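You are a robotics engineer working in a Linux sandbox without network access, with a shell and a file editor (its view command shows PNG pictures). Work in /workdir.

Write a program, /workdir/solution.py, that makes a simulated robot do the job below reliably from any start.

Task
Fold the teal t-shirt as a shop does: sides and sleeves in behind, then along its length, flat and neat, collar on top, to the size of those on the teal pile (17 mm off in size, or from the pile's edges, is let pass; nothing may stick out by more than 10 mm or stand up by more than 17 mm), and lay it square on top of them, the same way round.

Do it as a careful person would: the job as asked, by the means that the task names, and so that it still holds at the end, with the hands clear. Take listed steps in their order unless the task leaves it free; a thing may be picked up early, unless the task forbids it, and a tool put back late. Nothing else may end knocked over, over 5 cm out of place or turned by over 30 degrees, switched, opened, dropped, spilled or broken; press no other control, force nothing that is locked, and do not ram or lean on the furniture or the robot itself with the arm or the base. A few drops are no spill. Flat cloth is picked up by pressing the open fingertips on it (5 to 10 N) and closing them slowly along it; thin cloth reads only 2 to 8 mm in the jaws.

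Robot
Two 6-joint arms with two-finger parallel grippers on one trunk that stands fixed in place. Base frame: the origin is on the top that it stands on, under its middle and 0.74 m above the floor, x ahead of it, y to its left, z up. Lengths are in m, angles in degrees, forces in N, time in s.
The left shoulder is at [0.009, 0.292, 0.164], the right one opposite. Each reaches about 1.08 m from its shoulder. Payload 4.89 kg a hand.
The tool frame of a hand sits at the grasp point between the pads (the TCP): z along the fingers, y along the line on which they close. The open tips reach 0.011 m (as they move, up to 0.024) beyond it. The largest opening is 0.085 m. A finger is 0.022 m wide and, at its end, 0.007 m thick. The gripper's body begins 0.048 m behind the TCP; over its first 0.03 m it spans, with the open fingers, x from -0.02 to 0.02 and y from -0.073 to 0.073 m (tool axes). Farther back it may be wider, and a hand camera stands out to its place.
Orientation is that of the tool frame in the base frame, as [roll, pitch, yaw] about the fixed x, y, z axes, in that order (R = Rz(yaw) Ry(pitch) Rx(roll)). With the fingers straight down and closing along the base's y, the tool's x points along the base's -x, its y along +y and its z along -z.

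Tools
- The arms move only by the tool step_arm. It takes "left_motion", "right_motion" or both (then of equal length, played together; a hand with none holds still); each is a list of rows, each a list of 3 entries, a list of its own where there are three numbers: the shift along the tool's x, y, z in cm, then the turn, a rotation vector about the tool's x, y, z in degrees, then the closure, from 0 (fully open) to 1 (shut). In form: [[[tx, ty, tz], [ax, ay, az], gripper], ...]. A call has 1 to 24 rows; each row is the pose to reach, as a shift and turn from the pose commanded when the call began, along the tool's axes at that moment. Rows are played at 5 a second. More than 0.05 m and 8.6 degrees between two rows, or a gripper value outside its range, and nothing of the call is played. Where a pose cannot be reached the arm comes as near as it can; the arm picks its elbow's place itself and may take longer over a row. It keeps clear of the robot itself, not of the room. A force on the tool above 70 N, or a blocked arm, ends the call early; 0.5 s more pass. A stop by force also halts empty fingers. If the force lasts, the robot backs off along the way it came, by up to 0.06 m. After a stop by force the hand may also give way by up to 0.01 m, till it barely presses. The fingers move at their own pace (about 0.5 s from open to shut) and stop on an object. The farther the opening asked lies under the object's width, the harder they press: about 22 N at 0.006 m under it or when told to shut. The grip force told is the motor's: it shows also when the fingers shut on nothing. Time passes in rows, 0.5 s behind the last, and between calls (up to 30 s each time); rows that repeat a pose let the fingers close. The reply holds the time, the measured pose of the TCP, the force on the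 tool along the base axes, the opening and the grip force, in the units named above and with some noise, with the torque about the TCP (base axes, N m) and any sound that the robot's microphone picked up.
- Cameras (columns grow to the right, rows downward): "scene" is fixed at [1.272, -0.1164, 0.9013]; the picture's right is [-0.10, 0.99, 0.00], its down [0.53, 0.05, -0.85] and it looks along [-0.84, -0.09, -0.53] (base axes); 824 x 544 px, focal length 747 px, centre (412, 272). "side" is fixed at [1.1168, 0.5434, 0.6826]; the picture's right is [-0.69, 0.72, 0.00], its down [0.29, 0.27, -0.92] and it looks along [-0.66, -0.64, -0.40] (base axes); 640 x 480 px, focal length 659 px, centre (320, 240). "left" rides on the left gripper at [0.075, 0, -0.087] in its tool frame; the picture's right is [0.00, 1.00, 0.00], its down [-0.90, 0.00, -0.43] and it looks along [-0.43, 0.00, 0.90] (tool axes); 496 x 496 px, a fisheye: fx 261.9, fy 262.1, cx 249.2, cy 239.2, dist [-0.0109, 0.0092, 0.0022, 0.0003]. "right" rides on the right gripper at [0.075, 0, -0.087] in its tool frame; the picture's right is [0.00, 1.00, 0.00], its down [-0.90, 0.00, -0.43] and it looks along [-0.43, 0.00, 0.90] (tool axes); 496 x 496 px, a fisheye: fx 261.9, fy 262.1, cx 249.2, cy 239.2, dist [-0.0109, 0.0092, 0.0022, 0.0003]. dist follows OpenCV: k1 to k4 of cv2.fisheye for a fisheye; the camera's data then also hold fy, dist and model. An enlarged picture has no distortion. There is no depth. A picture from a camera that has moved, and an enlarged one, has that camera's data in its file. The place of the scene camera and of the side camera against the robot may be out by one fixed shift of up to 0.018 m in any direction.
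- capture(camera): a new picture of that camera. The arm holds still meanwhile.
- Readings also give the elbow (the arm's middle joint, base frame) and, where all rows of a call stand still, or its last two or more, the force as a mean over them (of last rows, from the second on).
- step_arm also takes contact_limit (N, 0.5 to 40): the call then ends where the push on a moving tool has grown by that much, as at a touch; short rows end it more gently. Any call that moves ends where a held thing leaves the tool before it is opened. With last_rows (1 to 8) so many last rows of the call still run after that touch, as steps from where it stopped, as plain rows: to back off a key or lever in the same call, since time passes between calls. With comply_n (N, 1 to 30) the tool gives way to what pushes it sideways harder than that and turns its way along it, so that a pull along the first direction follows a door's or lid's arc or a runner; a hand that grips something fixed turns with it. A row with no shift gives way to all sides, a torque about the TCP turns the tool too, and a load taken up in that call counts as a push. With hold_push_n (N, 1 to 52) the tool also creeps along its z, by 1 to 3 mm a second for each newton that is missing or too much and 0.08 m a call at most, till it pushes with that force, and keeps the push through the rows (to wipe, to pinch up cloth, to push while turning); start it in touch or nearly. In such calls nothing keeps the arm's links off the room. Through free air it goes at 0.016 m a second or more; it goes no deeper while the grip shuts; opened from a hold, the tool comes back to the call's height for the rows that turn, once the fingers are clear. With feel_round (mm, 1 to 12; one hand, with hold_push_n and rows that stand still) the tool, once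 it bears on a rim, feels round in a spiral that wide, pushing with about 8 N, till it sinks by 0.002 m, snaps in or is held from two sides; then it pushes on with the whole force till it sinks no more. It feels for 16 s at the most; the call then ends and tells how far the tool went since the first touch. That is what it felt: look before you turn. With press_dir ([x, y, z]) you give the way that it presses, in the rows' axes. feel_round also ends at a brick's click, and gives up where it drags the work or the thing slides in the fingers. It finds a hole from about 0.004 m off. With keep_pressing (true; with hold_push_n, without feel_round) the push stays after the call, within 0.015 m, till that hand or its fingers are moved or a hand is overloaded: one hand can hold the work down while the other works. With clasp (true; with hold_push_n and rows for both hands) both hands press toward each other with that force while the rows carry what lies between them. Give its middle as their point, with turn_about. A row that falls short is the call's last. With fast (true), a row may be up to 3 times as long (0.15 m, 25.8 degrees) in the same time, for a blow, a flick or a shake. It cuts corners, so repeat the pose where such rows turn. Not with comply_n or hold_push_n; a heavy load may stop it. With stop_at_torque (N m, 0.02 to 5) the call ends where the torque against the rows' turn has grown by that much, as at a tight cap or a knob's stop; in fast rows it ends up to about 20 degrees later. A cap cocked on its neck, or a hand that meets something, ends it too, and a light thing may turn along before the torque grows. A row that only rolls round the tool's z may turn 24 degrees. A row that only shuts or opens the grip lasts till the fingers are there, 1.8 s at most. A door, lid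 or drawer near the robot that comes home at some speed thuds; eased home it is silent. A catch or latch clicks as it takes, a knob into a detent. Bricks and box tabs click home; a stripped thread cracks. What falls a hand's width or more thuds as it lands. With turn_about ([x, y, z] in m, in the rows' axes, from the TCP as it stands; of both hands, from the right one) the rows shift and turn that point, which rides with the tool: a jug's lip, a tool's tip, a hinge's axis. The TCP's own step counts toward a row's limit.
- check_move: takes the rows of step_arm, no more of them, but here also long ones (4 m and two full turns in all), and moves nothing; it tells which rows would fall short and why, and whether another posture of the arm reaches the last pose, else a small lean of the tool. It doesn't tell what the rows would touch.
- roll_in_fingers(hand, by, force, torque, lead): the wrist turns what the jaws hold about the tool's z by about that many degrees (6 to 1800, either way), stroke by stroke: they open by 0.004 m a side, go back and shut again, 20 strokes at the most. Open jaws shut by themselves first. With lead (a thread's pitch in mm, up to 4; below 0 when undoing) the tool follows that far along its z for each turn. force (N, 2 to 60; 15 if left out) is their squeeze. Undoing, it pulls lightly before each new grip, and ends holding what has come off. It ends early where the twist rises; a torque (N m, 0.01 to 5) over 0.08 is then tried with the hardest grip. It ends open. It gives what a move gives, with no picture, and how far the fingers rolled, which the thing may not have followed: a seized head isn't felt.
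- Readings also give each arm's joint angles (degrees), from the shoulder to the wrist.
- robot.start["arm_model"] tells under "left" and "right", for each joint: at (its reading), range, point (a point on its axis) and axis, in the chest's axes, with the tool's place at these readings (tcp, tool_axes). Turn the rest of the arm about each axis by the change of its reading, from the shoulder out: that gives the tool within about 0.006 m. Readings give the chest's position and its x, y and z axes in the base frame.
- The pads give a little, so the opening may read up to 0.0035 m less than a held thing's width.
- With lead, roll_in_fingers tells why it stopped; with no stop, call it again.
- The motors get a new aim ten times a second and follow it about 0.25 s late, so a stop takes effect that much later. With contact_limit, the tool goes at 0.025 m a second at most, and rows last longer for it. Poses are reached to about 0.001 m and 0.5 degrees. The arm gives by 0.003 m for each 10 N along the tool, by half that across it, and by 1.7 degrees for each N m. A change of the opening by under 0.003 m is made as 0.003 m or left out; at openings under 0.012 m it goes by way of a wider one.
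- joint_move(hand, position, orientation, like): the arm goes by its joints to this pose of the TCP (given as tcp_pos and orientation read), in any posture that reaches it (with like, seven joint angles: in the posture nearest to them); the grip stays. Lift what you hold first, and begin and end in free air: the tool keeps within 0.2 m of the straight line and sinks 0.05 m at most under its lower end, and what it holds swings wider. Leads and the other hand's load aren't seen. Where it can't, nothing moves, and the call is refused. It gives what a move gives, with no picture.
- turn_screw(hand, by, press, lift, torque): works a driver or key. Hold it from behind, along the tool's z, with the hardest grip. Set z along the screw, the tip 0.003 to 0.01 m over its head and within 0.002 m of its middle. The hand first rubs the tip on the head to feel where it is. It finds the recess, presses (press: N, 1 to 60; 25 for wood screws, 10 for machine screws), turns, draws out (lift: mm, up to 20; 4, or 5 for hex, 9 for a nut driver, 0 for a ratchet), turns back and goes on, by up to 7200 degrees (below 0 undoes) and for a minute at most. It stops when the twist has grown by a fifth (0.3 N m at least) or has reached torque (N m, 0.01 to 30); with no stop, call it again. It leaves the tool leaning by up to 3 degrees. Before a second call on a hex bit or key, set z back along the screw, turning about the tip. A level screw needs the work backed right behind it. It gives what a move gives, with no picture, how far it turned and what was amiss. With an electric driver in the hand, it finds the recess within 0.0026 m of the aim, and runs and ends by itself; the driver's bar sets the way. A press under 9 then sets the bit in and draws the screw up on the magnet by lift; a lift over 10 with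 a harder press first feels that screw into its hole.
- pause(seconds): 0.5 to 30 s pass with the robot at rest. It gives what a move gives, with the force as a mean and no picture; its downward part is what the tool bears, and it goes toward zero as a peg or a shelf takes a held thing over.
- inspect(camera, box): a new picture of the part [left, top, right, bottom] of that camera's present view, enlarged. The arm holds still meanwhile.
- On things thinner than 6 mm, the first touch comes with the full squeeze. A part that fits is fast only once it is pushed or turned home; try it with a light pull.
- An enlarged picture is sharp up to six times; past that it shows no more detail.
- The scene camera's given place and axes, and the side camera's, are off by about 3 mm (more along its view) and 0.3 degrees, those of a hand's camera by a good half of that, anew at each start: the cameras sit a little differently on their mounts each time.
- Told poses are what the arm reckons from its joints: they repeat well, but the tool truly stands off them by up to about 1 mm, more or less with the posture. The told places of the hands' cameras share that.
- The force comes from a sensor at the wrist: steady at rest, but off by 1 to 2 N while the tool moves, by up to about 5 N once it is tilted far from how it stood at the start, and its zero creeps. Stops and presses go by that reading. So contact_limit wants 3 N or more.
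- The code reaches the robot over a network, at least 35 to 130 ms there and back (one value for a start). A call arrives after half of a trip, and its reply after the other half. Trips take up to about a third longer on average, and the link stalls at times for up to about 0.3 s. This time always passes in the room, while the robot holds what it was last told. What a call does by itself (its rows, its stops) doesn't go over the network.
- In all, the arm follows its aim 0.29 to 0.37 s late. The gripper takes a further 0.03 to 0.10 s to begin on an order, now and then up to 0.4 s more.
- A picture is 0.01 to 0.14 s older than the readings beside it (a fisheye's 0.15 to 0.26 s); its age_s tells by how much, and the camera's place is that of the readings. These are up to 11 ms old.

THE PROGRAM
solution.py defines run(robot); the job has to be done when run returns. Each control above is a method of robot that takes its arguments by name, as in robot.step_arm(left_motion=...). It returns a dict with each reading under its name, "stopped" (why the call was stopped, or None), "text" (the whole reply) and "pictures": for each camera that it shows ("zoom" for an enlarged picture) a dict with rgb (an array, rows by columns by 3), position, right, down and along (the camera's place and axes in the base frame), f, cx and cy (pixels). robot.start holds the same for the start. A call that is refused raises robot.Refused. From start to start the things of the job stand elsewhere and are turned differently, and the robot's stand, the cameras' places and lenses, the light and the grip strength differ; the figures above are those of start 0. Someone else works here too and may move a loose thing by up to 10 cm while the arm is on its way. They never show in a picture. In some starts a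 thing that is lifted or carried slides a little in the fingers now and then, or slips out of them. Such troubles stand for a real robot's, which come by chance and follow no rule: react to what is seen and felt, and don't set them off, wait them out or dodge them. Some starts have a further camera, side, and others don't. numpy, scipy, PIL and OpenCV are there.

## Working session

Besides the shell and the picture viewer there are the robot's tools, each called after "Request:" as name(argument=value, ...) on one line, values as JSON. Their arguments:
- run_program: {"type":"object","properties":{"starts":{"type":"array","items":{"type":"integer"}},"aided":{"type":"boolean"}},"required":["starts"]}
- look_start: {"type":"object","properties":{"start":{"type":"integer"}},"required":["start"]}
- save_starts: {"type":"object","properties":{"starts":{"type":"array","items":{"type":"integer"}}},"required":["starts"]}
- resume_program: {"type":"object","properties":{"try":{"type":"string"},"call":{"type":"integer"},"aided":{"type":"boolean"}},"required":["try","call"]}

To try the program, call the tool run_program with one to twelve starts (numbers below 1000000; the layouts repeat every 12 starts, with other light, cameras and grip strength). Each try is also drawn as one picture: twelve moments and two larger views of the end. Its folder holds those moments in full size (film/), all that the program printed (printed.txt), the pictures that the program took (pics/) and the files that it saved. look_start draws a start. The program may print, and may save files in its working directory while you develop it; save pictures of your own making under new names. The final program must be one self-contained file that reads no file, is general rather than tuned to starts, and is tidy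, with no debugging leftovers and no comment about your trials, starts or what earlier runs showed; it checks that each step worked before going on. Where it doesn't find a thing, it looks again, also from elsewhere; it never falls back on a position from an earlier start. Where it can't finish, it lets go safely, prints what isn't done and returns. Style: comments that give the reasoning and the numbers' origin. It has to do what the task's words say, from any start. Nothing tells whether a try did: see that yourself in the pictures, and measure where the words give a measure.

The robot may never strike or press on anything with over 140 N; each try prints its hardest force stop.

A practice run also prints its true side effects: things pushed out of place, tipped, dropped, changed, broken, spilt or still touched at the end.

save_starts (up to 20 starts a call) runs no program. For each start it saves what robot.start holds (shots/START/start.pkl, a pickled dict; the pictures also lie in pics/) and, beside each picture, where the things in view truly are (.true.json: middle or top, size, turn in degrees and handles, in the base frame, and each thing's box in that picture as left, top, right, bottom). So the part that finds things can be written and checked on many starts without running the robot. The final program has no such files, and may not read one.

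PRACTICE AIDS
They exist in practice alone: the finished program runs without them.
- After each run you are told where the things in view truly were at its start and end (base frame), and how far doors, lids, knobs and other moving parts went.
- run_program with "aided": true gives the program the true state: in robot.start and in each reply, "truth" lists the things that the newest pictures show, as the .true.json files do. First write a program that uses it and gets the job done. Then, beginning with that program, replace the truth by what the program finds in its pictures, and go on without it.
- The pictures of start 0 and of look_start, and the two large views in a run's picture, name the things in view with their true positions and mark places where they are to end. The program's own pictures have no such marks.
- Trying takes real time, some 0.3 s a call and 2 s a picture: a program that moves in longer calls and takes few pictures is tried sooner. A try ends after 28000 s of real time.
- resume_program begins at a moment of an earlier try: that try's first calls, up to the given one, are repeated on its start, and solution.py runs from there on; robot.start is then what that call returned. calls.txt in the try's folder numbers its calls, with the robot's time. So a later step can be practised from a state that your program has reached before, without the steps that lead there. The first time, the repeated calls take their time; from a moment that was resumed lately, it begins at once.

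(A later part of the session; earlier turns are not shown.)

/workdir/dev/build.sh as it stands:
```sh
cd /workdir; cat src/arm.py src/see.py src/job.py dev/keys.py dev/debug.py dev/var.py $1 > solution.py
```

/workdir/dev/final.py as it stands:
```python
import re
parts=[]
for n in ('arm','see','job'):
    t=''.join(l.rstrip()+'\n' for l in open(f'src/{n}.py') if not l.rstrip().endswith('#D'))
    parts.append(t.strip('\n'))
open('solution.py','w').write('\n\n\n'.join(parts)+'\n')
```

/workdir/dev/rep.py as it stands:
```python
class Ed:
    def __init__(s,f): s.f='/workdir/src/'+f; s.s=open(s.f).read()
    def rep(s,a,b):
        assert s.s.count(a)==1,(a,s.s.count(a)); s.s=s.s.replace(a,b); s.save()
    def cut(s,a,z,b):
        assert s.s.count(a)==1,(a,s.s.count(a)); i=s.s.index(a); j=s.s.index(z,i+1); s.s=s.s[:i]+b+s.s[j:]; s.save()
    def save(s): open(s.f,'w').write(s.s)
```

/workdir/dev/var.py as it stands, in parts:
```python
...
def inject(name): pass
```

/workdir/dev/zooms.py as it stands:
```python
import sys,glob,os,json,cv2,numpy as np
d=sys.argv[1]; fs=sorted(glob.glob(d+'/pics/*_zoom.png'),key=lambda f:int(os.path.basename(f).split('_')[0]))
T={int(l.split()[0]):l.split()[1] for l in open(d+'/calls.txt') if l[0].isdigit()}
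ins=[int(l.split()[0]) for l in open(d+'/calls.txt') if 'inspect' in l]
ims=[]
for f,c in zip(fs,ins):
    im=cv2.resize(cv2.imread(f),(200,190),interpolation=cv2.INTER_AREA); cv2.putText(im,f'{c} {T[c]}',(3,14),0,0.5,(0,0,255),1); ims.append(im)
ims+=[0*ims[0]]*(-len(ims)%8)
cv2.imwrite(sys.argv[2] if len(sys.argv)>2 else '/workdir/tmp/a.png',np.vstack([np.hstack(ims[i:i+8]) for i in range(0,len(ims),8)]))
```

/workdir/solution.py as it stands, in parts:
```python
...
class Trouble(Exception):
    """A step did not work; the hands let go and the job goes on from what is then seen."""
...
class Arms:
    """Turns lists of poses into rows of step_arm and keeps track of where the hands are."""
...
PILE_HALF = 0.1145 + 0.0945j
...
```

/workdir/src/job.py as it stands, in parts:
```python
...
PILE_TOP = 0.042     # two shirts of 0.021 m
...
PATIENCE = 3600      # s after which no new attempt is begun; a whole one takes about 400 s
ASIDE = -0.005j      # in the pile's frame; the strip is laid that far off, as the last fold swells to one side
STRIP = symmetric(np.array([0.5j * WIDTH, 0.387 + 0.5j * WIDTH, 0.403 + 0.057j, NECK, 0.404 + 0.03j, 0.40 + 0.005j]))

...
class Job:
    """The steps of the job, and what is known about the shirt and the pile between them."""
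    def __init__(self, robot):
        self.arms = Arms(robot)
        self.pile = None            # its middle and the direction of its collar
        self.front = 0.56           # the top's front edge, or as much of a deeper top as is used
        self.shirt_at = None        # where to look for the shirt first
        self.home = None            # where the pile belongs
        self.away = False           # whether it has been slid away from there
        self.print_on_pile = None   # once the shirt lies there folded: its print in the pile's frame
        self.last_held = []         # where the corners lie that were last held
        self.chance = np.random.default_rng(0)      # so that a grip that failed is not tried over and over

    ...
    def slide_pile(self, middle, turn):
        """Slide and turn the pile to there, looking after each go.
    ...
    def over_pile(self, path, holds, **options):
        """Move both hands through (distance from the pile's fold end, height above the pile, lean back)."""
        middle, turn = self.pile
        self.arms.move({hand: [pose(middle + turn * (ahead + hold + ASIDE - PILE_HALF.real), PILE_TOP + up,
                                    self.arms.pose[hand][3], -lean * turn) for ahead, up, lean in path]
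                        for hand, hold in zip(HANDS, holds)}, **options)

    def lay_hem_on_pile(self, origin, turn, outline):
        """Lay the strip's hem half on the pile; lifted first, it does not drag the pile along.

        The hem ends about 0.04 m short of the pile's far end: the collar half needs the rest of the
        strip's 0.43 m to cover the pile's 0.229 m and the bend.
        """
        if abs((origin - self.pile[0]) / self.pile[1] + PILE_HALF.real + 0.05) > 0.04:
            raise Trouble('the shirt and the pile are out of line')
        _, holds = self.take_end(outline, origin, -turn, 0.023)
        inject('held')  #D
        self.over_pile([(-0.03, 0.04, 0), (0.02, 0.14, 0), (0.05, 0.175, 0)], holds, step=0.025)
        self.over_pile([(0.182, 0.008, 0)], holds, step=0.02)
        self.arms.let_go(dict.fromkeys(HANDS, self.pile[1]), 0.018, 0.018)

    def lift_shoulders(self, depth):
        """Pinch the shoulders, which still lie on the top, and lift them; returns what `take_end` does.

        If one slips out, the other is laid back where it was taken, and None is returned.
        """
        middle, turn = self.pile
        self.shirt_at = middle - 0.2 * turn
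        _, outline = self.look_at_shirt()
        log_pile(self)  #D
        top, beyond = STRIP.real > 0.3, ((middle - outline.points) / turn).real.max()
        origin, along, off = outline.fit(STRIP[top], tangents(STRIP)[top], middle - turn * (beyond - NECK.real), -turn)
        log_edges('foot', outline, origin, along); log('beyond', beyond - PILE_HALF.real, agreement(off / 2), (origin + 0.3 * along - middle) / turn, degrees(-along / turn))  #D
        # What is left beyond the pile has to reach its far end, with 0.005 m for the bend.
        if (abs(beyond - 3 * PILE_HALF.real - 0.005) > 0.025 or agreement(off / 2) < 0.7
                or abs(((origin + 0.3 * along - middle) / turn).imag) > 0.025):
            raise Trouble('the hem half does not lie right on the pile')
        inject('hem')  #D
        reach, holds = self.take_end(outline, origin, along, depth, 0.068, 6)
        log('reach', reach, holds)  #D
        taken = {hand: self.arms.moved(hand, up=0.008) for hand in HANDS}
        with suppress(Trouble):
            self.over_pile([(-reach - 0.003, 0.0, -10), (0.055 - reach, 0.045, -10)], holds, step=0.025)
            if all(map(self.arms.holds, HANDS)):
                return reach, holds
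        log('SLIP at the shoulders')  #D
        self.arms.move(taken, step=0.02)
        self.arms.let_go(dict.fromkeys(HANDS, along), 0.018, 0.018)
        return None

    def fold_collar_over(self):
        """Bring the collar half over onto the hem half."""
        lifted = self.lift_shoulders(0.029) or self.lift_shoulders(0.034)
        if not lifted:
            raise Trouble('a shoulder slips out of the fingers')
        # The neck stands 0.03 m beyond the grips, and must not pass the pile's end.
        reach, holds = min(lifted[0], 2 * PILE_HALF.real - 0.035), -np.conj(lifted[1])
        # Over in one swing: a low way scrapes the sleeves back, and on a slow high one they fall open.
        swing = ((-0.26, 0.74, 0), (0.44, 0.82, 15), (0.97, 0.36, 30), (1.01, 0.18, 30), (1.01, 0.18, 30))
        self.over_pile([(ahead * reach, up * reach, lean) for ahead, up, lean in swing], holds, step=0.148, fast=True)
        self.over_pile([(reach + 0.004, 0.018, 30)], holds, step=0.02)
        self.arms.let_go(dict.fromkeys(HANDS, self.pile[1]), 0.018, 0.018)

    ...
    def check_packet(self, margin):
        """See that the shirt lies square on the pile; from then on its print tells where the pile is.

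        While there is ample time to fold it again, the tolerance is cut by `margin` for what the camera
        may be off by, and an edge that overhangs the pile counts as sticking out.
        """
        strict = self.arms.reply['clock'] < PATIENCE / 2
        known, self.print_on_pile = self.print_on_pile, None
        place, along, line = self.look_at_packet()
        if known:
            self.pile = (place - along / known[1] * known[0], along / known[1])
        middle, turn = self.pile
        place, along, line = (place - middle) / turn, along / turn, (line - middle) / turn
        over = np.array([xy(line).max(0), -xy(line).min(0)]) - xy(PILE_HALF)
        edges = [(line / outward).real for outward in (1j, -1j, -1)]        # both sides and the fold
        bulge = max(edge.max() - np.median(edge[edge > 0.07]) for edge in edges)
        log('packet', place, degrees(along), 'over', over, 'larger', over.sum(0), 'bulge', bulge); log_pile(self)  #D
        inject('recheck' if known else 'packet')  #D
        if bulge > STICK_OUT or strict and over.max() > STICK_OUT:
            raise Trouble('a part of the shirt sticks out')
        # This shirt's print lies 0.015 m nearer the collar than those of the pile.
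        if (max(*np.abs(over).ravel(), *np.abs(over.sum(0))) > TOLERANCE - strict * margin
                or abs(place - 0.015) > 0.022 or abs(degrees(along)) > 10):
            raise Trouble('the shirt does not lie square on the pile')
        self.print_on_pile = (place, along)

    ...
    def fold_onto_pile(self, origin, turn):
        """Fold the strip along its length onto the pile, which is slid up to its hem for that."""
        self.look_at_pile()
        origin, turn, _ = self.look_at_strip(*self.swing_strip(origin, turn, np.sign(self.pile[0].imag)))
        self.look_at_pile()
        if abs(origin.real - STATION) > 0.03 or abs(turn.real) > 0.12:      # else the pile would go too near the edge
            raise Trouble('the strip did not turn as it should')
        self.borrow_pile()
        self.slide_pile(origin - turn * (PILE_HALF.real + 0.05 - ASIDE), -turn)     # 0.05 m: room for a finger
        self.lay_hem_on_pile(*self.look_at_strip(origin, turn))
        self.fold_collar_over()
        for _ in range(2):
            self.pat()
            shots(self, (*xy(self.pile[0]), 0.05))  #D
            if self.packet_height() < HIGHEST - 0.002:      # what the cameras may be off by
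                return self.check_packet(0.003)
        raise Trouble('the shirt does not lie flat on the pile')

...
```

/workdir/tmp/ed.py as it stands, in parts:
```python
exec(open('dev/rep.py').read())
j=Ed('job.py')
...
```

View /workdir/tmp/end054.png

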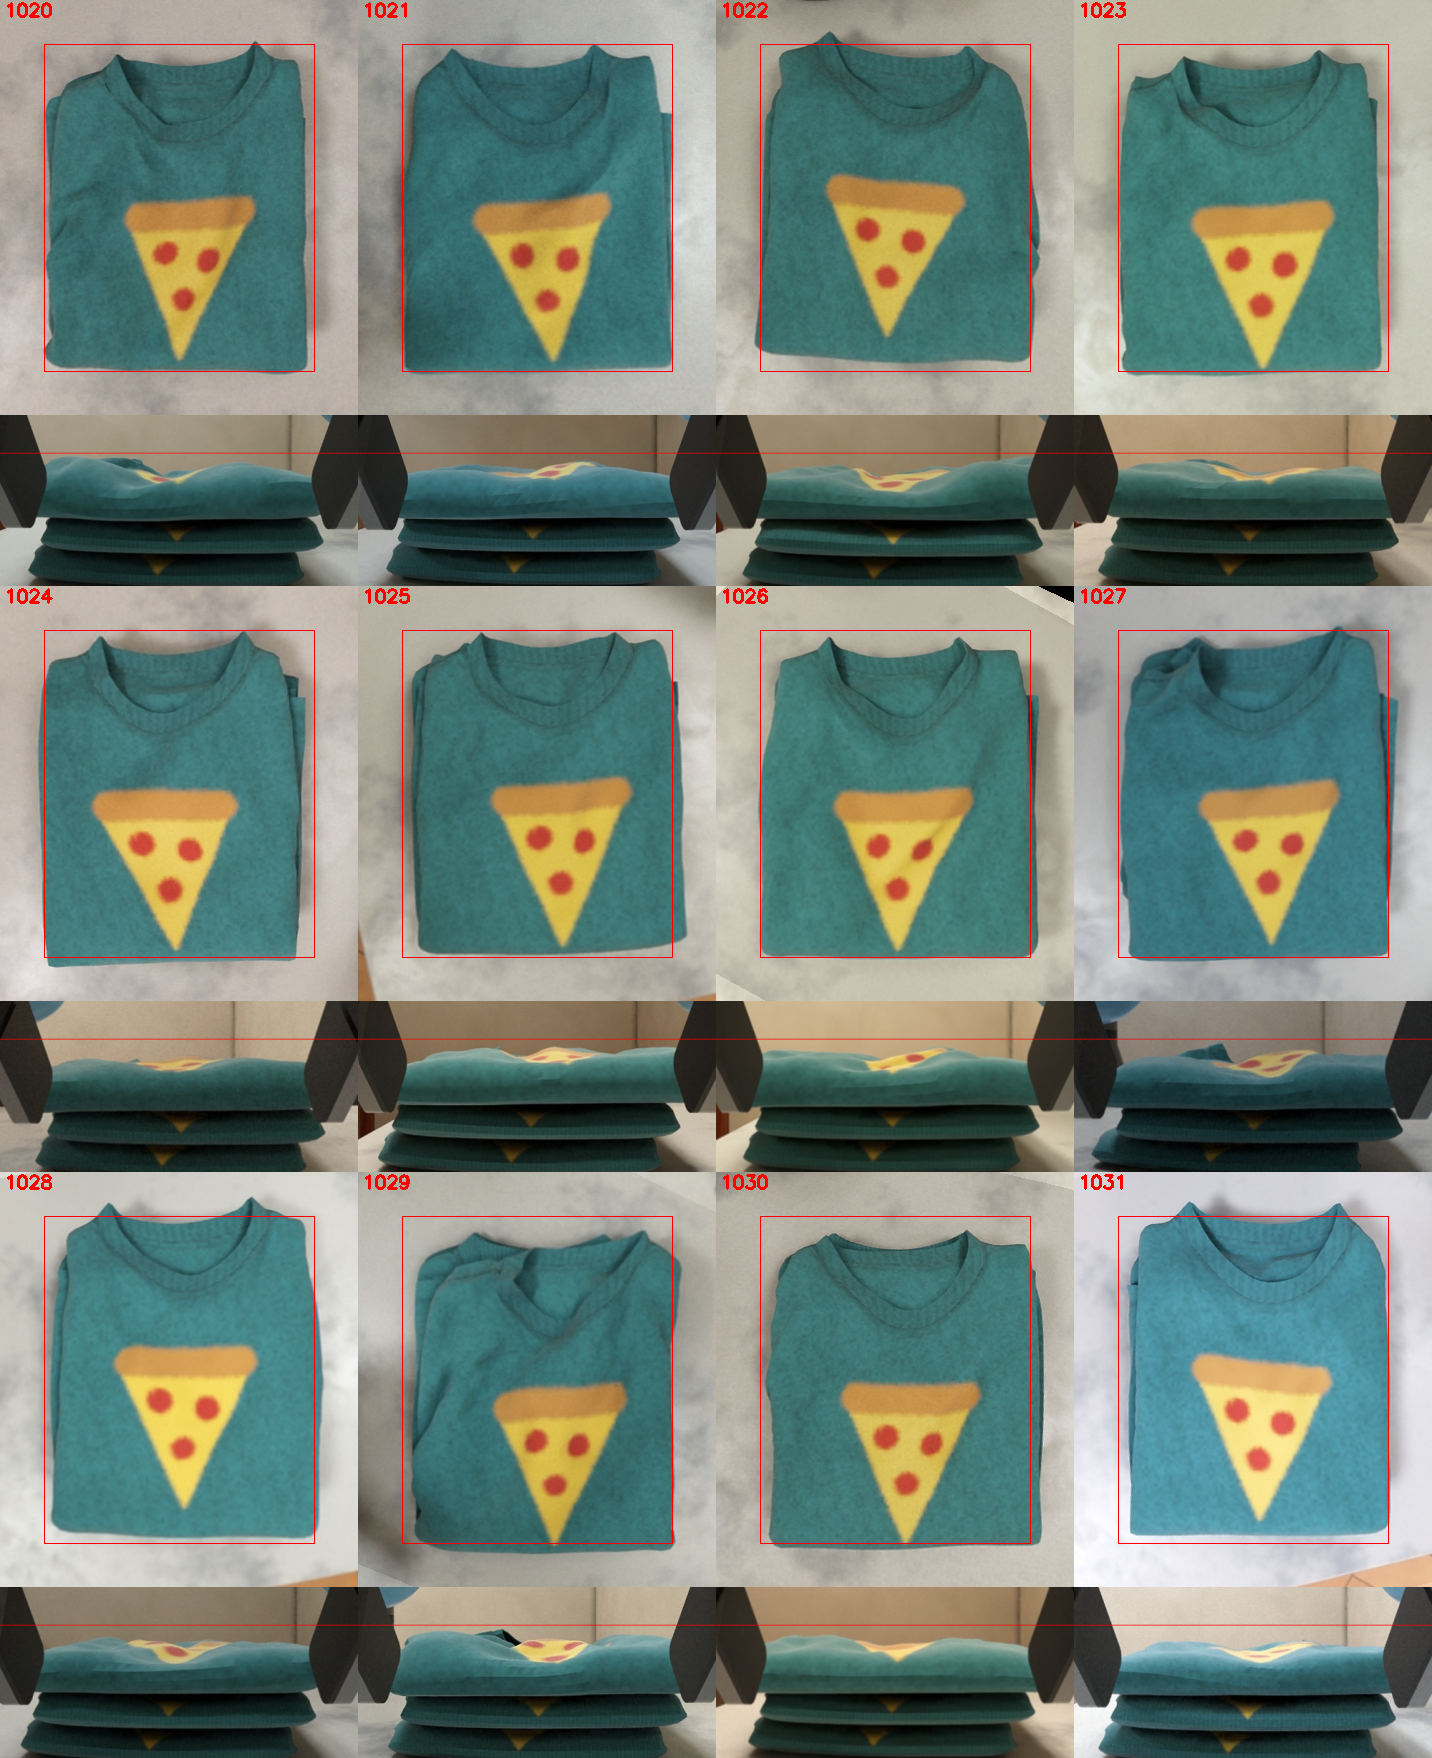

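```bash
cd /workdir; python3 - <<'E'
exec(open('dev/rep.py').read()); j=Ed('job.py')
j.rep("self.over_pile([(0.182, 0.008, 0)], holds, step=0.02)","self.over_pile([(0.179, 0.008, 0)], holds, step=0.02)")
j.rep("""        # The neck stands 0.03 m beyond the grips, and must not pass the pile's end.
        reach, holds = min(lifted[0], 2 * PILE_HALF.real - 0.035), -np.conj(lifted[1])
""","""        reach, holds = lifted[0], -np.conj(lifted[1])       # its full reach: slack would stand up in a hump
""")
j.rep("with 0.005 m for the bend.\n        if (abs(beyond - 3 * PILE_HALF.real - 0.005)","with 0.008 m for the bend.\n        if (abs(beyond - 3 * PILE_HALF.real - 0.008)")
j.rep("""ASIDE = -0.005j      # in the pile's frame; the strip is laid that far off, as the last fold swells to one side
""","")
j.rep("""        self.last_held = [] ""","""        self.aside = -0.002j        # the strip is laid that far off the pile's middle, as the last fold swells one way
        self.last_held = [] """)
j.rep("ahead + hold + ASIDE - PILE_HALF.real), PILE_TOP + up,","ahead + hold + self.aside - PILE_HALF.real), PILE_TOP + up,")
j.rep("""        self.slide_pile(origin - turn * (PILE_HALF.real + 0.05 - ASIDE), -turn)     # 0.05 m: room for a finger""",
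"""        self.slide_pile(origin - turn * (PILE_HALF.real + 0.05 - self.aside), -turn)     # 0.05 m: room for a finger""")
j.rep("""        inject('recheck' if known else 'packet')  #D
""","""        inject('recheck' if known else 'packet')  #D
        if not known:       # over half of a miss to one side comes again, so a further fold aims off by that
            self.aside = 1j * np.clip(self.aside.imag - 0.6 * (over[0, 1] - over[1, 1]) / 2, -0.01, 0.008)
""")
j.rep("abs(place - 0.015) > 0.022","abs(place - 0.015) > 0.025")
j.rep("< PATIENCE / 2","< PATIENCE / 3")
E
grep -n ASIDE src/*.py; sh dev/build.sh; timeout 40 python3 dev/dry.py 0 2>&1 | grep -v "^  step" | grep -i "packet\|error\|Traceback\|reach\|TROUBLE" | head -8
python3 dev/final.py; python3 -c "import solution"; awk 'length>120' solution.py; cp solution.py old/solution_055.py; diff old/solution_054.py solution.py
cat >> solution.py <<'E'


# ---- test harness only: report troubles, and stop before the working day ends
import calendar
import time
_plain_run, _plain_play, _plain_check = run, Arms.play, Job.check_packet
_END, _CLOCK = calendar.timegm((2026, 12, 25, 19, 20, 0)), [0.0]


class _Late(BaseException):
    pass


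def _play(self, aims, fast):
    _CLOCK[0] = self.reply['clock']
    if time.time() > _END:
        raise _Late
    return _plain_play(self, aims, fast)


def _init(self, text):
    Exception.__init__(self, text)
    print('trouble', _CLOCK[0], text, flush=True)


Arms.play, Trouble.__init__ = _play, _init


def run(robot):
    print('seconds left', _END - time.time(), flush=True)
    assert 0 < _END - time.time() < 5700
    try:
        _plain_run(robot)
    except _Late:
        print('CUT OFF by the test harness at', _CLOCK[0])
E
python3 -c "
import solution,time; print(solution._END-time.time())"
```

```text
reach 0.194 (-0.000+0.070j 0.000-0.070j)
packet 0.000-0.000j -0.020 over ((0.002 0.002) (0.002 0.001)) larger (0.004 0.003) bulge 0.001
TROUBLE the fingers found nothing to press on 235.6
packet 0.000-0.000j -0.020 over ((0.002 0.002) (0.002 0.001)) larger (0.004 0.003) bulge 0.001
TROUBLE the fingers found nothing to press on 254.8
packet 0.000-0.000j -0.020 over ((0.002 0.002) (0.002 0.001)) larger (0.004 0.003) bulge 0.001
TROUBLE the fingers found nothing to press on 274.0
packet 0.000-0.000j -0.020 over ((0.002 0.002) (0.002 0.001)) larger (0.004 0.003) bulge 0.001
692d691
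< ASIDE = -0.005j      # in the pile's frame; the strip is laid that far off, as the last fold swells to one side
742a742
>         self.aside = -0.002j        # the strip is laid that far off the pile's middle, as the last fold swells one way
1216c1216
<         self.arms.move({hand: [pose(middle + turn * (ahead + hold + ASIDE - PILE_HALF.real), PILE_TOP + up,
---
>         self.arms.move({hand: [pose(middle + turn * (ahead + hold + self.aside - PILE_HALF.real), PILE_TOP + up,
1230c1230
<         self.over_pile([(0.182, 0.008, 0)], holds, step=0.02)
---
>         self.over_pile([(0.179, 0.008, 0)], holds, step=0.02)
1243,1244c1243,1244
<         # What is left beyond the pile has to reach its far end, with 0.005 m for the bend.
<         if (abs(beyond - 3 * PILE_HALF.real - 0.005) > 0.025 or agreement(off / 2) < 0.7
---
>         # What is left beyond the pile has to reach its far end, with 0.008 m for the bend.
>         if (abs(beyond - 3 * PILE_HALF.real - 0.008) > 0.025 or agreement(off / 2) < 0.7
1262,1263c1262
<         # The neck stands 0.03 m beyond the grips, and must not pass the pile's end.
<         reach, holds = min(lifted[0], 2 * PILE_HALF.real - 0.035), -np.conj(lifted[1])
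---
>         reach, holds = lifted[0], -np.conj(lifted[1])       # its full reach: slack would stand up in a hump
1285c1284
<         strict = self.arms.reply['clock'] < PATIENCE / 2
---
>         strict = self.arms.reply['clock'] < PATIENCE / 3
1294a1294,1295
>         if not known:       # over half of a miss to one side comes again, so a further fold aims off by that
>             self.aside = 1j * np.clip(self.aside.imag - 0.6 * (over[0, 1] - over[1, 1]) / 2, -0.01, 0.008)
1299c1300
<                 or abs(place - 0.015) > 0.022 or abs(degrees(along)) > 10):
---
>                 or abs(place - 0.015) > 0.025 or abs(degrees(along)) > 10):
1349c1350
<         self.slide_pile(origin - turn * (PILE_HALF.real + 0.05 - ASIDE), -turn)     # 0.05 m: room for a finger
---
>         self.slide_pile(origin - turn * (PILE_HALF.real + 0.05 - self.aside), -turn)     # 0.05 m: room for a finger
5185.533972024918
```

```bash
cd /workdir; python3 - <<'E'
s=open('solution.py').read()
s=s.replace("    assert 0 < _END - time.time() < 5700\n","")
s=s.replace("\n\nclass _Late(","if not 0 < _END - time.time() < 5700:\n    _END = time.time() + 4900\n\n\nclass _Late(")
open('solution.py','w').write(s)
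E
tail -38 solution.py; python3 -c "
import solution,time; print(solution._END-time.time())"; head -c $(stat -c %s old/solution_055.py) solution.py | cmp - old/solution_055.py && echo same
```

```text
        if job.away:
            print(f'The pile is not back in its place: {problem}.')


# ---- test harness only: report troubles, and stop before the working day ends
import calendar
import time
_plain_run, _plain_play, _plain_check = run, Arms.play, Job.check_packet
_END, _CLOCK = calendar.timegm((2026, 12, 25, 19, 20, 0)), [0.0]
if not 0 < _END - time.time() < 5700:
    _END = time.time() + 4900


class _Late(BaseException):
    pass


def _play(self, aims, fast):
    _CLOCK[0] = self.reply['clock']
    if time.time() > _END:
        raise _Late
    return _plain_play(self, aims, fast)


def _init(self, text):
    Exception.__init__(self, text)
    print('trouble', _CLOCK[0], text, flush=True)


Arms.play, Trouble.__init__ = _play, _init


def run(robot):
    print('seconds left', _END - time.time(), flush=True)
    try:
        _plain_run(robot)
    except _Late:
        print('CUT OFF by the test harness at', _CLOCK[0])
5162.704500436783
same
```

Request:
run_program(starts=[1033,1034,1035,1036,1037,1039,1040,1041,1042,1043])

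```text
start 1033: the program ran to its end; ended at 495 s after 263 calls; force stops 0; side effects: none; picture: runs/055_start1033/film.png
truly, at the start (base frame, m): teal t-shirt middle [0.229, -0.058, 0.032], its own corners (two of the hem, then the upper outer ends) [[0.301, -0.009, 0.002], [0.238, -0.058, 0.002], [0.144, 0.012, 0.001], [0.312, -0.102, 0.001]], the middle of its top edge [0.136, -0.07, 0.002], 20% lying open; folded teal t-shirt middle [0.381, -0.301, 0.031], turned 95.0 degrees; folded teal t-shirt middle [0.369, -0.308, 0.01], turned 92.0 degrees
truly, at the end (base frame, m): teal t-shirt middle [0.398, -0.297, 0.054], its own corners (two of the hem, then the upper outer ends) [[0.309, -0.334, 0.052], [0.321, -0.278, 0.05], [0.356, -0.303, 0.046], [0.388, -0.261, 0.054]], the middle of its top edge [0.281, -0.315, 0.043], 28% lying open; folded teal t-shirt middle [0.384, -0.298, 0.031], turned 92.0 degrees; folded teal t-shirt middle [0.374, -0.302, 0.01], turned 90.0 degrees
seconds left 5106.935082197189

start 1034: the program ran to its end; ended at 420 s after 233 calls; force stops 0; side effects: none; picture: runs/055_start1034/film.png
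truly, at the start (base frame, m): teal t-shirt middle [0.245, -0.008, 0.032], its own corners (two of the hem, then the upper outer ends) [[0.332, -0.01, 0.002], [0.253, -0.013, 0.002], [0.217, 0.098, 0.001], [0.287, -0.092, 0.001]], the middle of its top edge [0.163, 0.037, 0.002], 21% lying open; folded teal t-shirt middle [0.304, -0.369, 0.031], turned 90.0 degrees; folded teal t-shirt middle [0.294, -0.372, 0.01], turned 88.0 degrees
truly, at the end (base frame, m): teal t-shirt middle [0.33, -0.364, 0.053], its own corners (two of the hem, then the upper outer ends) [[0.234, -0.397, 0.052], [0.234, -0.333, 0.055], [0.327, -0.39, 0.054], [0.338, -0.336, 0.056]], the middle of its top edge [0.207, -0.368, 0.044], 27% lying open; folded teal t-shirt middle [0.308, -0.363, 0.031], turned 86.0 degrees; folded teal t-shirt middle [0.298, -0.363, 0.01], turned 84.0 degrees
seconds left 5126.414927244186

start 1035: the program ran to its end; ended at 1341 s after 755 calls; force stops 0; side effects: shirt pile was pushed out of place; shirt is still touched; picture: runs/055_start1035/film.png
truly, at the start (base frame, m): teal t-shirt middle [0.238, -0.172, 0.032], its own corners (two of the hem, then the upper outer ends) [[0.325, -0.182, 0.002], [0.245, -0.178, 0.002], [0.221, -0.063, 0.001], [0.272, -0.259, 0.001]], the middle of its top edge [0.16, -0.119, 0.002], 21% lying open; folded teal t-shirt middle [0.363, -0.465, 0.031], turned 88.0 degrees; folded teal t-shirt middle [0.353, -0.466, 0.01], turned 85.0 degrees
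truly, at the end (base frame, m): teal t-shirt middle [0.427, 0.002, 0.007], its own corners (two of the hem, then the upper outer ends) [[0.58, 0.159, -0.025], [0.579, -0.148, -0.029], [0.391, -0.234, 0.011], [0.38, 0.234, 0.009]], the middle of its top edge [0.333, -0.002, 0.006], 57% lying open; folded teal t-shirt middle [0.363, -0.47, 0.031], turned 84.0 degrees; folded teal t-shirt middle [0.302, -0.508, 0.01], turned 64.0 degrees
seconds left 5127.326216220856
trouble 294.1 the shirt does not lie flat on the pile
trouble 771.0 a part of the shirt sticks out
trouble 1155.7 a part of the shirt sticks out
CUT OFF by the test harness at 1341.0

start 1036: the program ran to its end; ended at 712 s after 375 calls; force stops 0; side effects: none; picture: runs/055_start1036/film.png
truly, at the start (base frame, m): teal t-shirt middle [0.284, 0.384, 0.032], its own corners (two of the hem, then the upper outer ends) [[0.202, 0.357, 0.002], [0.276, 0.386, 0.002], [0.346, 0.292, 0.001], [0.218, 0.449, 0.001]], the middle of its top edge [0.377, 0.368, 0.002], 20% lying open; folded teal t-shirt middle [0.252, 0.621, 0.031], turned -94.0 degrees; folded teal t-shirt middle [0.262, 0.62, 0.01], turned -96.0 degrees
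truly, at the end (base frame, m): teal t-shirt middle [0.248, 0.618, 0.053], its own corners (two of the hem, then the upper outer ends) [[0.328, 0.638, 0.052], [0.323, 0.585, 0.051], [0.292, 0.577, 0.05], [0.257, 0.608, 0.047]], the middle of its top edge [0.366, 0.598, 0.043], 29% lying open; folded teal t-shirt middle [0.26, 0.621, 0.031], turned -97.0 degrees; folded teal t-shirt middle [0.27, 0.617, 0.01], turned -99.0 degrees
seconds left 5126.168846130371
trouble 47.9 no sleeve came to lie flat
trouble 99.5 the fingers did not get hold of the cloth

start 1037: the program ran to its end; ended at 367 s after 208 calls; force stops 0; side effects: none; picture: runs/055_start1037/film.png
truly, at the start (base frame, m): teal t-shirt middle [0.15, -0.22, 0.032], its own corners (two of the hem, then the upper outer ends) [[0.235, -0.235, 0.002], [0.156, -0.226, 0.002], [0.139, -0.11, 0.001], [0.178, -0.309, 0.001]], the middle of its top edge [0.075, -0.163, 0.002], 21% lying open; folded teal t-shirt middle [0.315, -0.534, 0.031], turned 83.0 degrees; folded teal t-shirt middle [0.305, -0.53, 0.01], turned 80.0 degrees
truly, at the end (base frame, m): teal t-shirt middle [0.327, -0.539, 0.052], its own corners (two of the hem, then the upper outer ends) [[0.243, -0.543, 0.052], [0.246, -0.477, 0.051], [0.335, -0.579, 0.052], [0.306, -0.502, 0.058]], the middle of its top edge [0.21, -0.511, 0.043], 29% lying open; folded teal t-shirt middle [0.31, -0.536, 0.031], turned 75.0 degrees; folded teal t-shirt middle [0.3, -0.536, 0.01], turned 73.0 degrees
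seconds left 5104.078595161438
trouble 77.3 no sleeve came to lie flat

start 1039: the program ran to its end; ended at 437 s after 234 calls; force stops 0; side effects: none; picture: runs/055_start1039/film.png
truly, at the start (base frame, m): teal t-shirt middle [0.311, 0.31, 0.032], its own corners (two of the hem, then the upper outer ends) [[0.224, 0.303, 0.002], [0.303, 0.314, 0.002], [0.349, 0.206, 0.001], [0.261, 0.389, 0.001]], the middle of its top edge [0.397, 0.273, 0.002], 20% lying open; folded teal t-shirt middle [0.264, 0.654, 0.031], turned -84.0 degrees; folded teal t-shirt middle [0.276, 0.663, 0.01], turned -87.0 degrees
truly, at the end (base frame, m): teal t-shirt middle [0.25, 0.658, 0.053], its own corners (two of the hem, then the upper outer ends) [[0.347, 0.692, 0.052], [0.325, 0.659, 0.049], [0.243, 0.696, 0.051], [0.278, 0.605, 0.056]], the middle of its top edge [0.368, 0.654, 0.043], 27% lying open; folded teal t-shirt middle [0.267, 0.66, 0.031], turned -89.0 degrees; folded teal t-shirt middle [0.277, 0.664, 0.01], turned -92.0 degrees
seconds left 5128.037900686264

start 1040: the program ran to its end; ended at 380 s after 206 calls; force stops 0; side effects: none; picture: runs/055_start1040/film.png
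truly, at the start (base frame, m): teal t-shirt middle [0.225, -0.084, 0.032], its own corners (two of the hem, then the upper outer ends) [[0.309, -0.065, 0.002], [0.233, -0.087, 0.002], [0.172, 0.013, 0.001], [0.285, -0.155, 0.001]], the middle of its top edge [0.134, -0.059, 0.002], 21% lying open; folded teal t-shirt middle [0.377, -0.329, 0.031], turned 82.0 degrees; folded teal t-shirt middle [0.367, -0.325, 0.01], turned 80.0 degrees
truly, at the end (base frame, m): teal t-shirt middle [0.389, -0.329, 0.053], its own corners (two of the hem, then the upper outer ends) [[0.31, -0.336, 0.051], [0.318, -0.293, 0.052], [0.353, -0.365, 0.052], [0.365, -0.29, 0.06]], the middle of its top edge [0.275, -0.301, 0.043], 28% lying open; folded teal t-shirt middle [0.375, -0.322, 0.031], turned 77.0 degrees; folded teal t-shirt middle [0.365, -0.321, 0.01], turned 75.0 degrees
seconds left 5127.000780344009

start 1041: the program ran to its end; ended at 287 s after 148 calls; force stops 0; side effects: none; picture: runs/055_start1041/film.png
truly, at the start (base frame, m): teal t-shirt middle [0.232, 0.043, 0.032], its own corners (two of the hem, then the upper outer ends) [[0.149, 0.018, 0.002], [0.223, 0.047, 0.002], [0.292, -0.049, 0.001], [0.166, 0.109, 0.001]], the middle of its top edge [0.324, 0.027, 0.002], 21% lying open; folded teal t-shirt middle [0.214, 0.226, 0.031], turned -74.0 degrees
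truly, at the end (base frame, m): teal t-shirt middle [0.207, 0.228, 0.053], its own corners (two of the hem, then the upper outer ends) [[0.286, 0.277, 0.056], [0.276, 0.226, 0.05], [0.244, 0.268, 0.057], [0.241, 0.182, 0.055]], the middle of its top edge [0.325, 0.257, 0.043], 28% lying open; folded teal t-shirt middle [0.218, 0.224, 0.031], turned -76.0 degrees; folded teal t-shirt middle [0.227, 0.237, 0.01], turned -79.0 degrees
seconds left 5105.425906181335

start 1042: the program ran to its end; ended at 357 s after 195 calls; force stops 0; side effects: none; picture: runs/055_start1042/film.png
truly, at the start (base frame, m): teal t-shirt middle [0.296, -0.044, 0.032], its own corners (two of the hem, then the upper outer ends) [[0.382, -0.032, 0.002], [0.304, -0.047, 0.002], [0.251, 0.057, 0.001], [0.35, -0.12, 0.001]], the middle of its top edge [0.207, -0.012, 0.002], 21% lying open; folded teal t-shirt middle [0.284, -0.27, 0.031], turned 107.0 degrees; folded teal t-shirt middle [0.275, -0.282, 0.01], turned 104.0 degrees
truly, at the end (base frame, m): teal t-shirt middle [0.307, -0.264, 0.053], its own corners (two of the hem, then the upper outer ends) [[0.226, -0.316, 0.055], [0.221, -0.251, 0.05], [0.303, -0.276, 0.049], [0.279, -0.215, 0.063]], the middle of its top edge [0.193, -0.297, 0.043], 28% lying open; folded teal t-shirt middle [0.281, -0.272, 0.031], turned 103.0 degrees; folded teal t-shirt middle [0.271, -0.285, 0.01], turned 101.0 degrees
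seconds left 5104.340116024017
trouble 69.5 a hand has lost the shirt

start 1043: the program ran to its end; ended at 374 s after 201 calls; force stops 0; side effects: none; picture: runs/055_start1043/film.png
truly, at the start (base frame, m): teal t-shirt middle [0.242, -0.009, 0.032], its own corners (two of the hem, then the upper outer ends) [[0.327, -0.03, 0.002], [0.248, -0.016, 0.002], [0.238, 0.101, 0.001], [0.265, -0.1, 0.001]], the middle of its top edge [0.171, 0.052, 0.002], 20% lying open; folded teal t-shirt middle [0.38, -0.338, 0.031], turned 80.0 degrees; folded teal t-shirt middle [0.37, -0.336, 0.01], turned 77.0 degrees
truly, at the end (base frame, m): teal t-shirt middle [0.391, -0.338, 0.053], its own corners (two of the hem, then the upper outer ends) [[0.31, -0.342, 0.051], [0.323, -0.299, 0.05], [0.356, -0.376, 0.05], [0.379, -0.331, 0.057]], the middle of its top edge [0.274, -0.304, 0.043], 28% lying open; folded teal t-shirt middle [0.38, -0.335, 0.031], turned 76.0 degrees; folded teal t-shirt middle [0.37, -0.335, 0.01], turned 74.0 degrees
seconds left 5126.022305011749
```

```bash
cd /workdir; cp old/solution_055.py solution.py; python3 -c "import solution; print(solution.run)"; grep -c "harness\|_Late\|#D\|import time" solution.py; head -c $(stat -c %s solution.py) runs/055_start1033/solution.py | cmp - solution.py && echo same_as_tested; timeout 60 python3 dev/measure.py 055 1033:0.384,-0.298,92 1034:0.308,-0.363,86 1036:0.26,0.621,-97 1037:0.31,-0.536,75 1039:0.267,0.66,-89 1040:0.375,-0.322,77 1041:0.218,0.224,-76 1042:0.281,-0.272,103 1043:0.38,-0.335,76; cp tmp/a.png tmp/end055.png; timeout 60 python3 dev/why.py 'runs/055*'; timeout 20 python3 dev/zooms.py runs/055_start1035 tmp/z.png
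```

```text
<function run at 0x7fac167402c0>
0
same_as_tested
1033 collar +0.002 fold -0.000 sides -0.001 -0.004  size +0.001 -0.004  height 0.074
1034 collar -0.015 fold +0.008 sides -0.000 +0.001  size -0.007 +0.000  height 0.075
1036 collar +0.003 fold +0.003 sides -0.003 +0.003  size +0.005 +0.001  height 0.070
1037 collar +0.002 fold -0.002 sides -0.002 +0.003  size -0.000 +0.001  height 0.070
1039 collar -0.005 fold +0.002 sides -0.000 -0.002  size -0.003 -0.003  height 0.072
1040 collar -0.002 fold +0.001 sides -0.003 -0.005  size -0.001 -0.008  height 0.069
1041 collar +0.004 fold +0.002 sides +0.006 -0.010  size +0.007 -0.004  height 0.072
1042 collar -0.014 fold +0.009 sides -0.001 +0.001  size -0.005 -0.001  height 0.071
1043 collar +0.005 fold -0.000 sides -0.002 -0.005  size +0.004 -0.006  height 0.072
runs/055_start1033
  call 285 t None H 0.0748 (0.0742) collar +1 fold +2 sides -2 -2 size +3 -4 bulge 2 4 3 print 0.008+0.008j 0.0
runs/055_start1034
  call 243 t None H 0.0814 (0.0814)
  call 254 t None H 0.0754 (0.0754) collar -14 fold +4 sides -5 +4 size -9 -1 bulge 1 2 4 print -0.006+0.001j 4.2
runs/055_start1035
  call 173 t 326.6 H 0.0813 (0.0814)
  call 184 t 341.7 H 0.0789 (0.0789) collar -4 fold +2 sides -2 +13 size -2 +11 bulge 3 9 5 print 0.007+0.009j -0.5
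  call 473 t 835.9 H 0.0759 (0.0760) collar +1 fold +0 sides -9 +11 size +2 +2 bulge 2 7 5 print 0.006-0.004j 2.9
  call 704 t 1242.6 H 0.0718 (0.0682) collar +40 fold -5 sides +36 -2 size +35 +34 bulge 32 1 1 print 0.014-0.001j -1.1
runs/055_start1036
  call 404 t None H 0.0700 (0.0700) collar +4 fold +2 sides -2 +3 size +6 +1 bulge 3 4 6 print 0.015-0.002j 2.6
runs/055_start1037
  call 225 t None H 0.0706 (0.0705) collar +1 fold +4 sides +1 +3 size +5 +4 bulge 8 4 7 print 0.006-0.005j -6.8
runs/055_start1039
  call 255 t None H 0.0717 (0.0717) collar -6 fold +3 sides -0 +0 size -3 -0 bulge 5 7 6 print 0.007+0.004j 1.4
runs/055_start1040
  call 224 t None H 0.0694 (0.0694) collar -1 fold -0 sides -1 -5 size -1 -6 bulge 3 3 3 print 0.015-0.002j -0.3
runs/055_start1041
  call 159 t None H 0.0724 (0.0724) collar +6 fold -1 sides +4 -8 size +5 -4 bulge 5 4 2 print 0.012+0.011j 1.3
runs/055_start1042
  call 210 t None H 0.0730 (0.0706) collar -8 fold +6 sides +1 +2 size -2 +3 bulge 8 4 4 print -0.004+0.002j 0.4
runs/055_start1043
  call 217 t None H 0.0724 (0.0724) collar +6 fold +0 sides -1 -4 size +6 -4 bulge 4 2 3 print 0.017-0.005j -2.9
```

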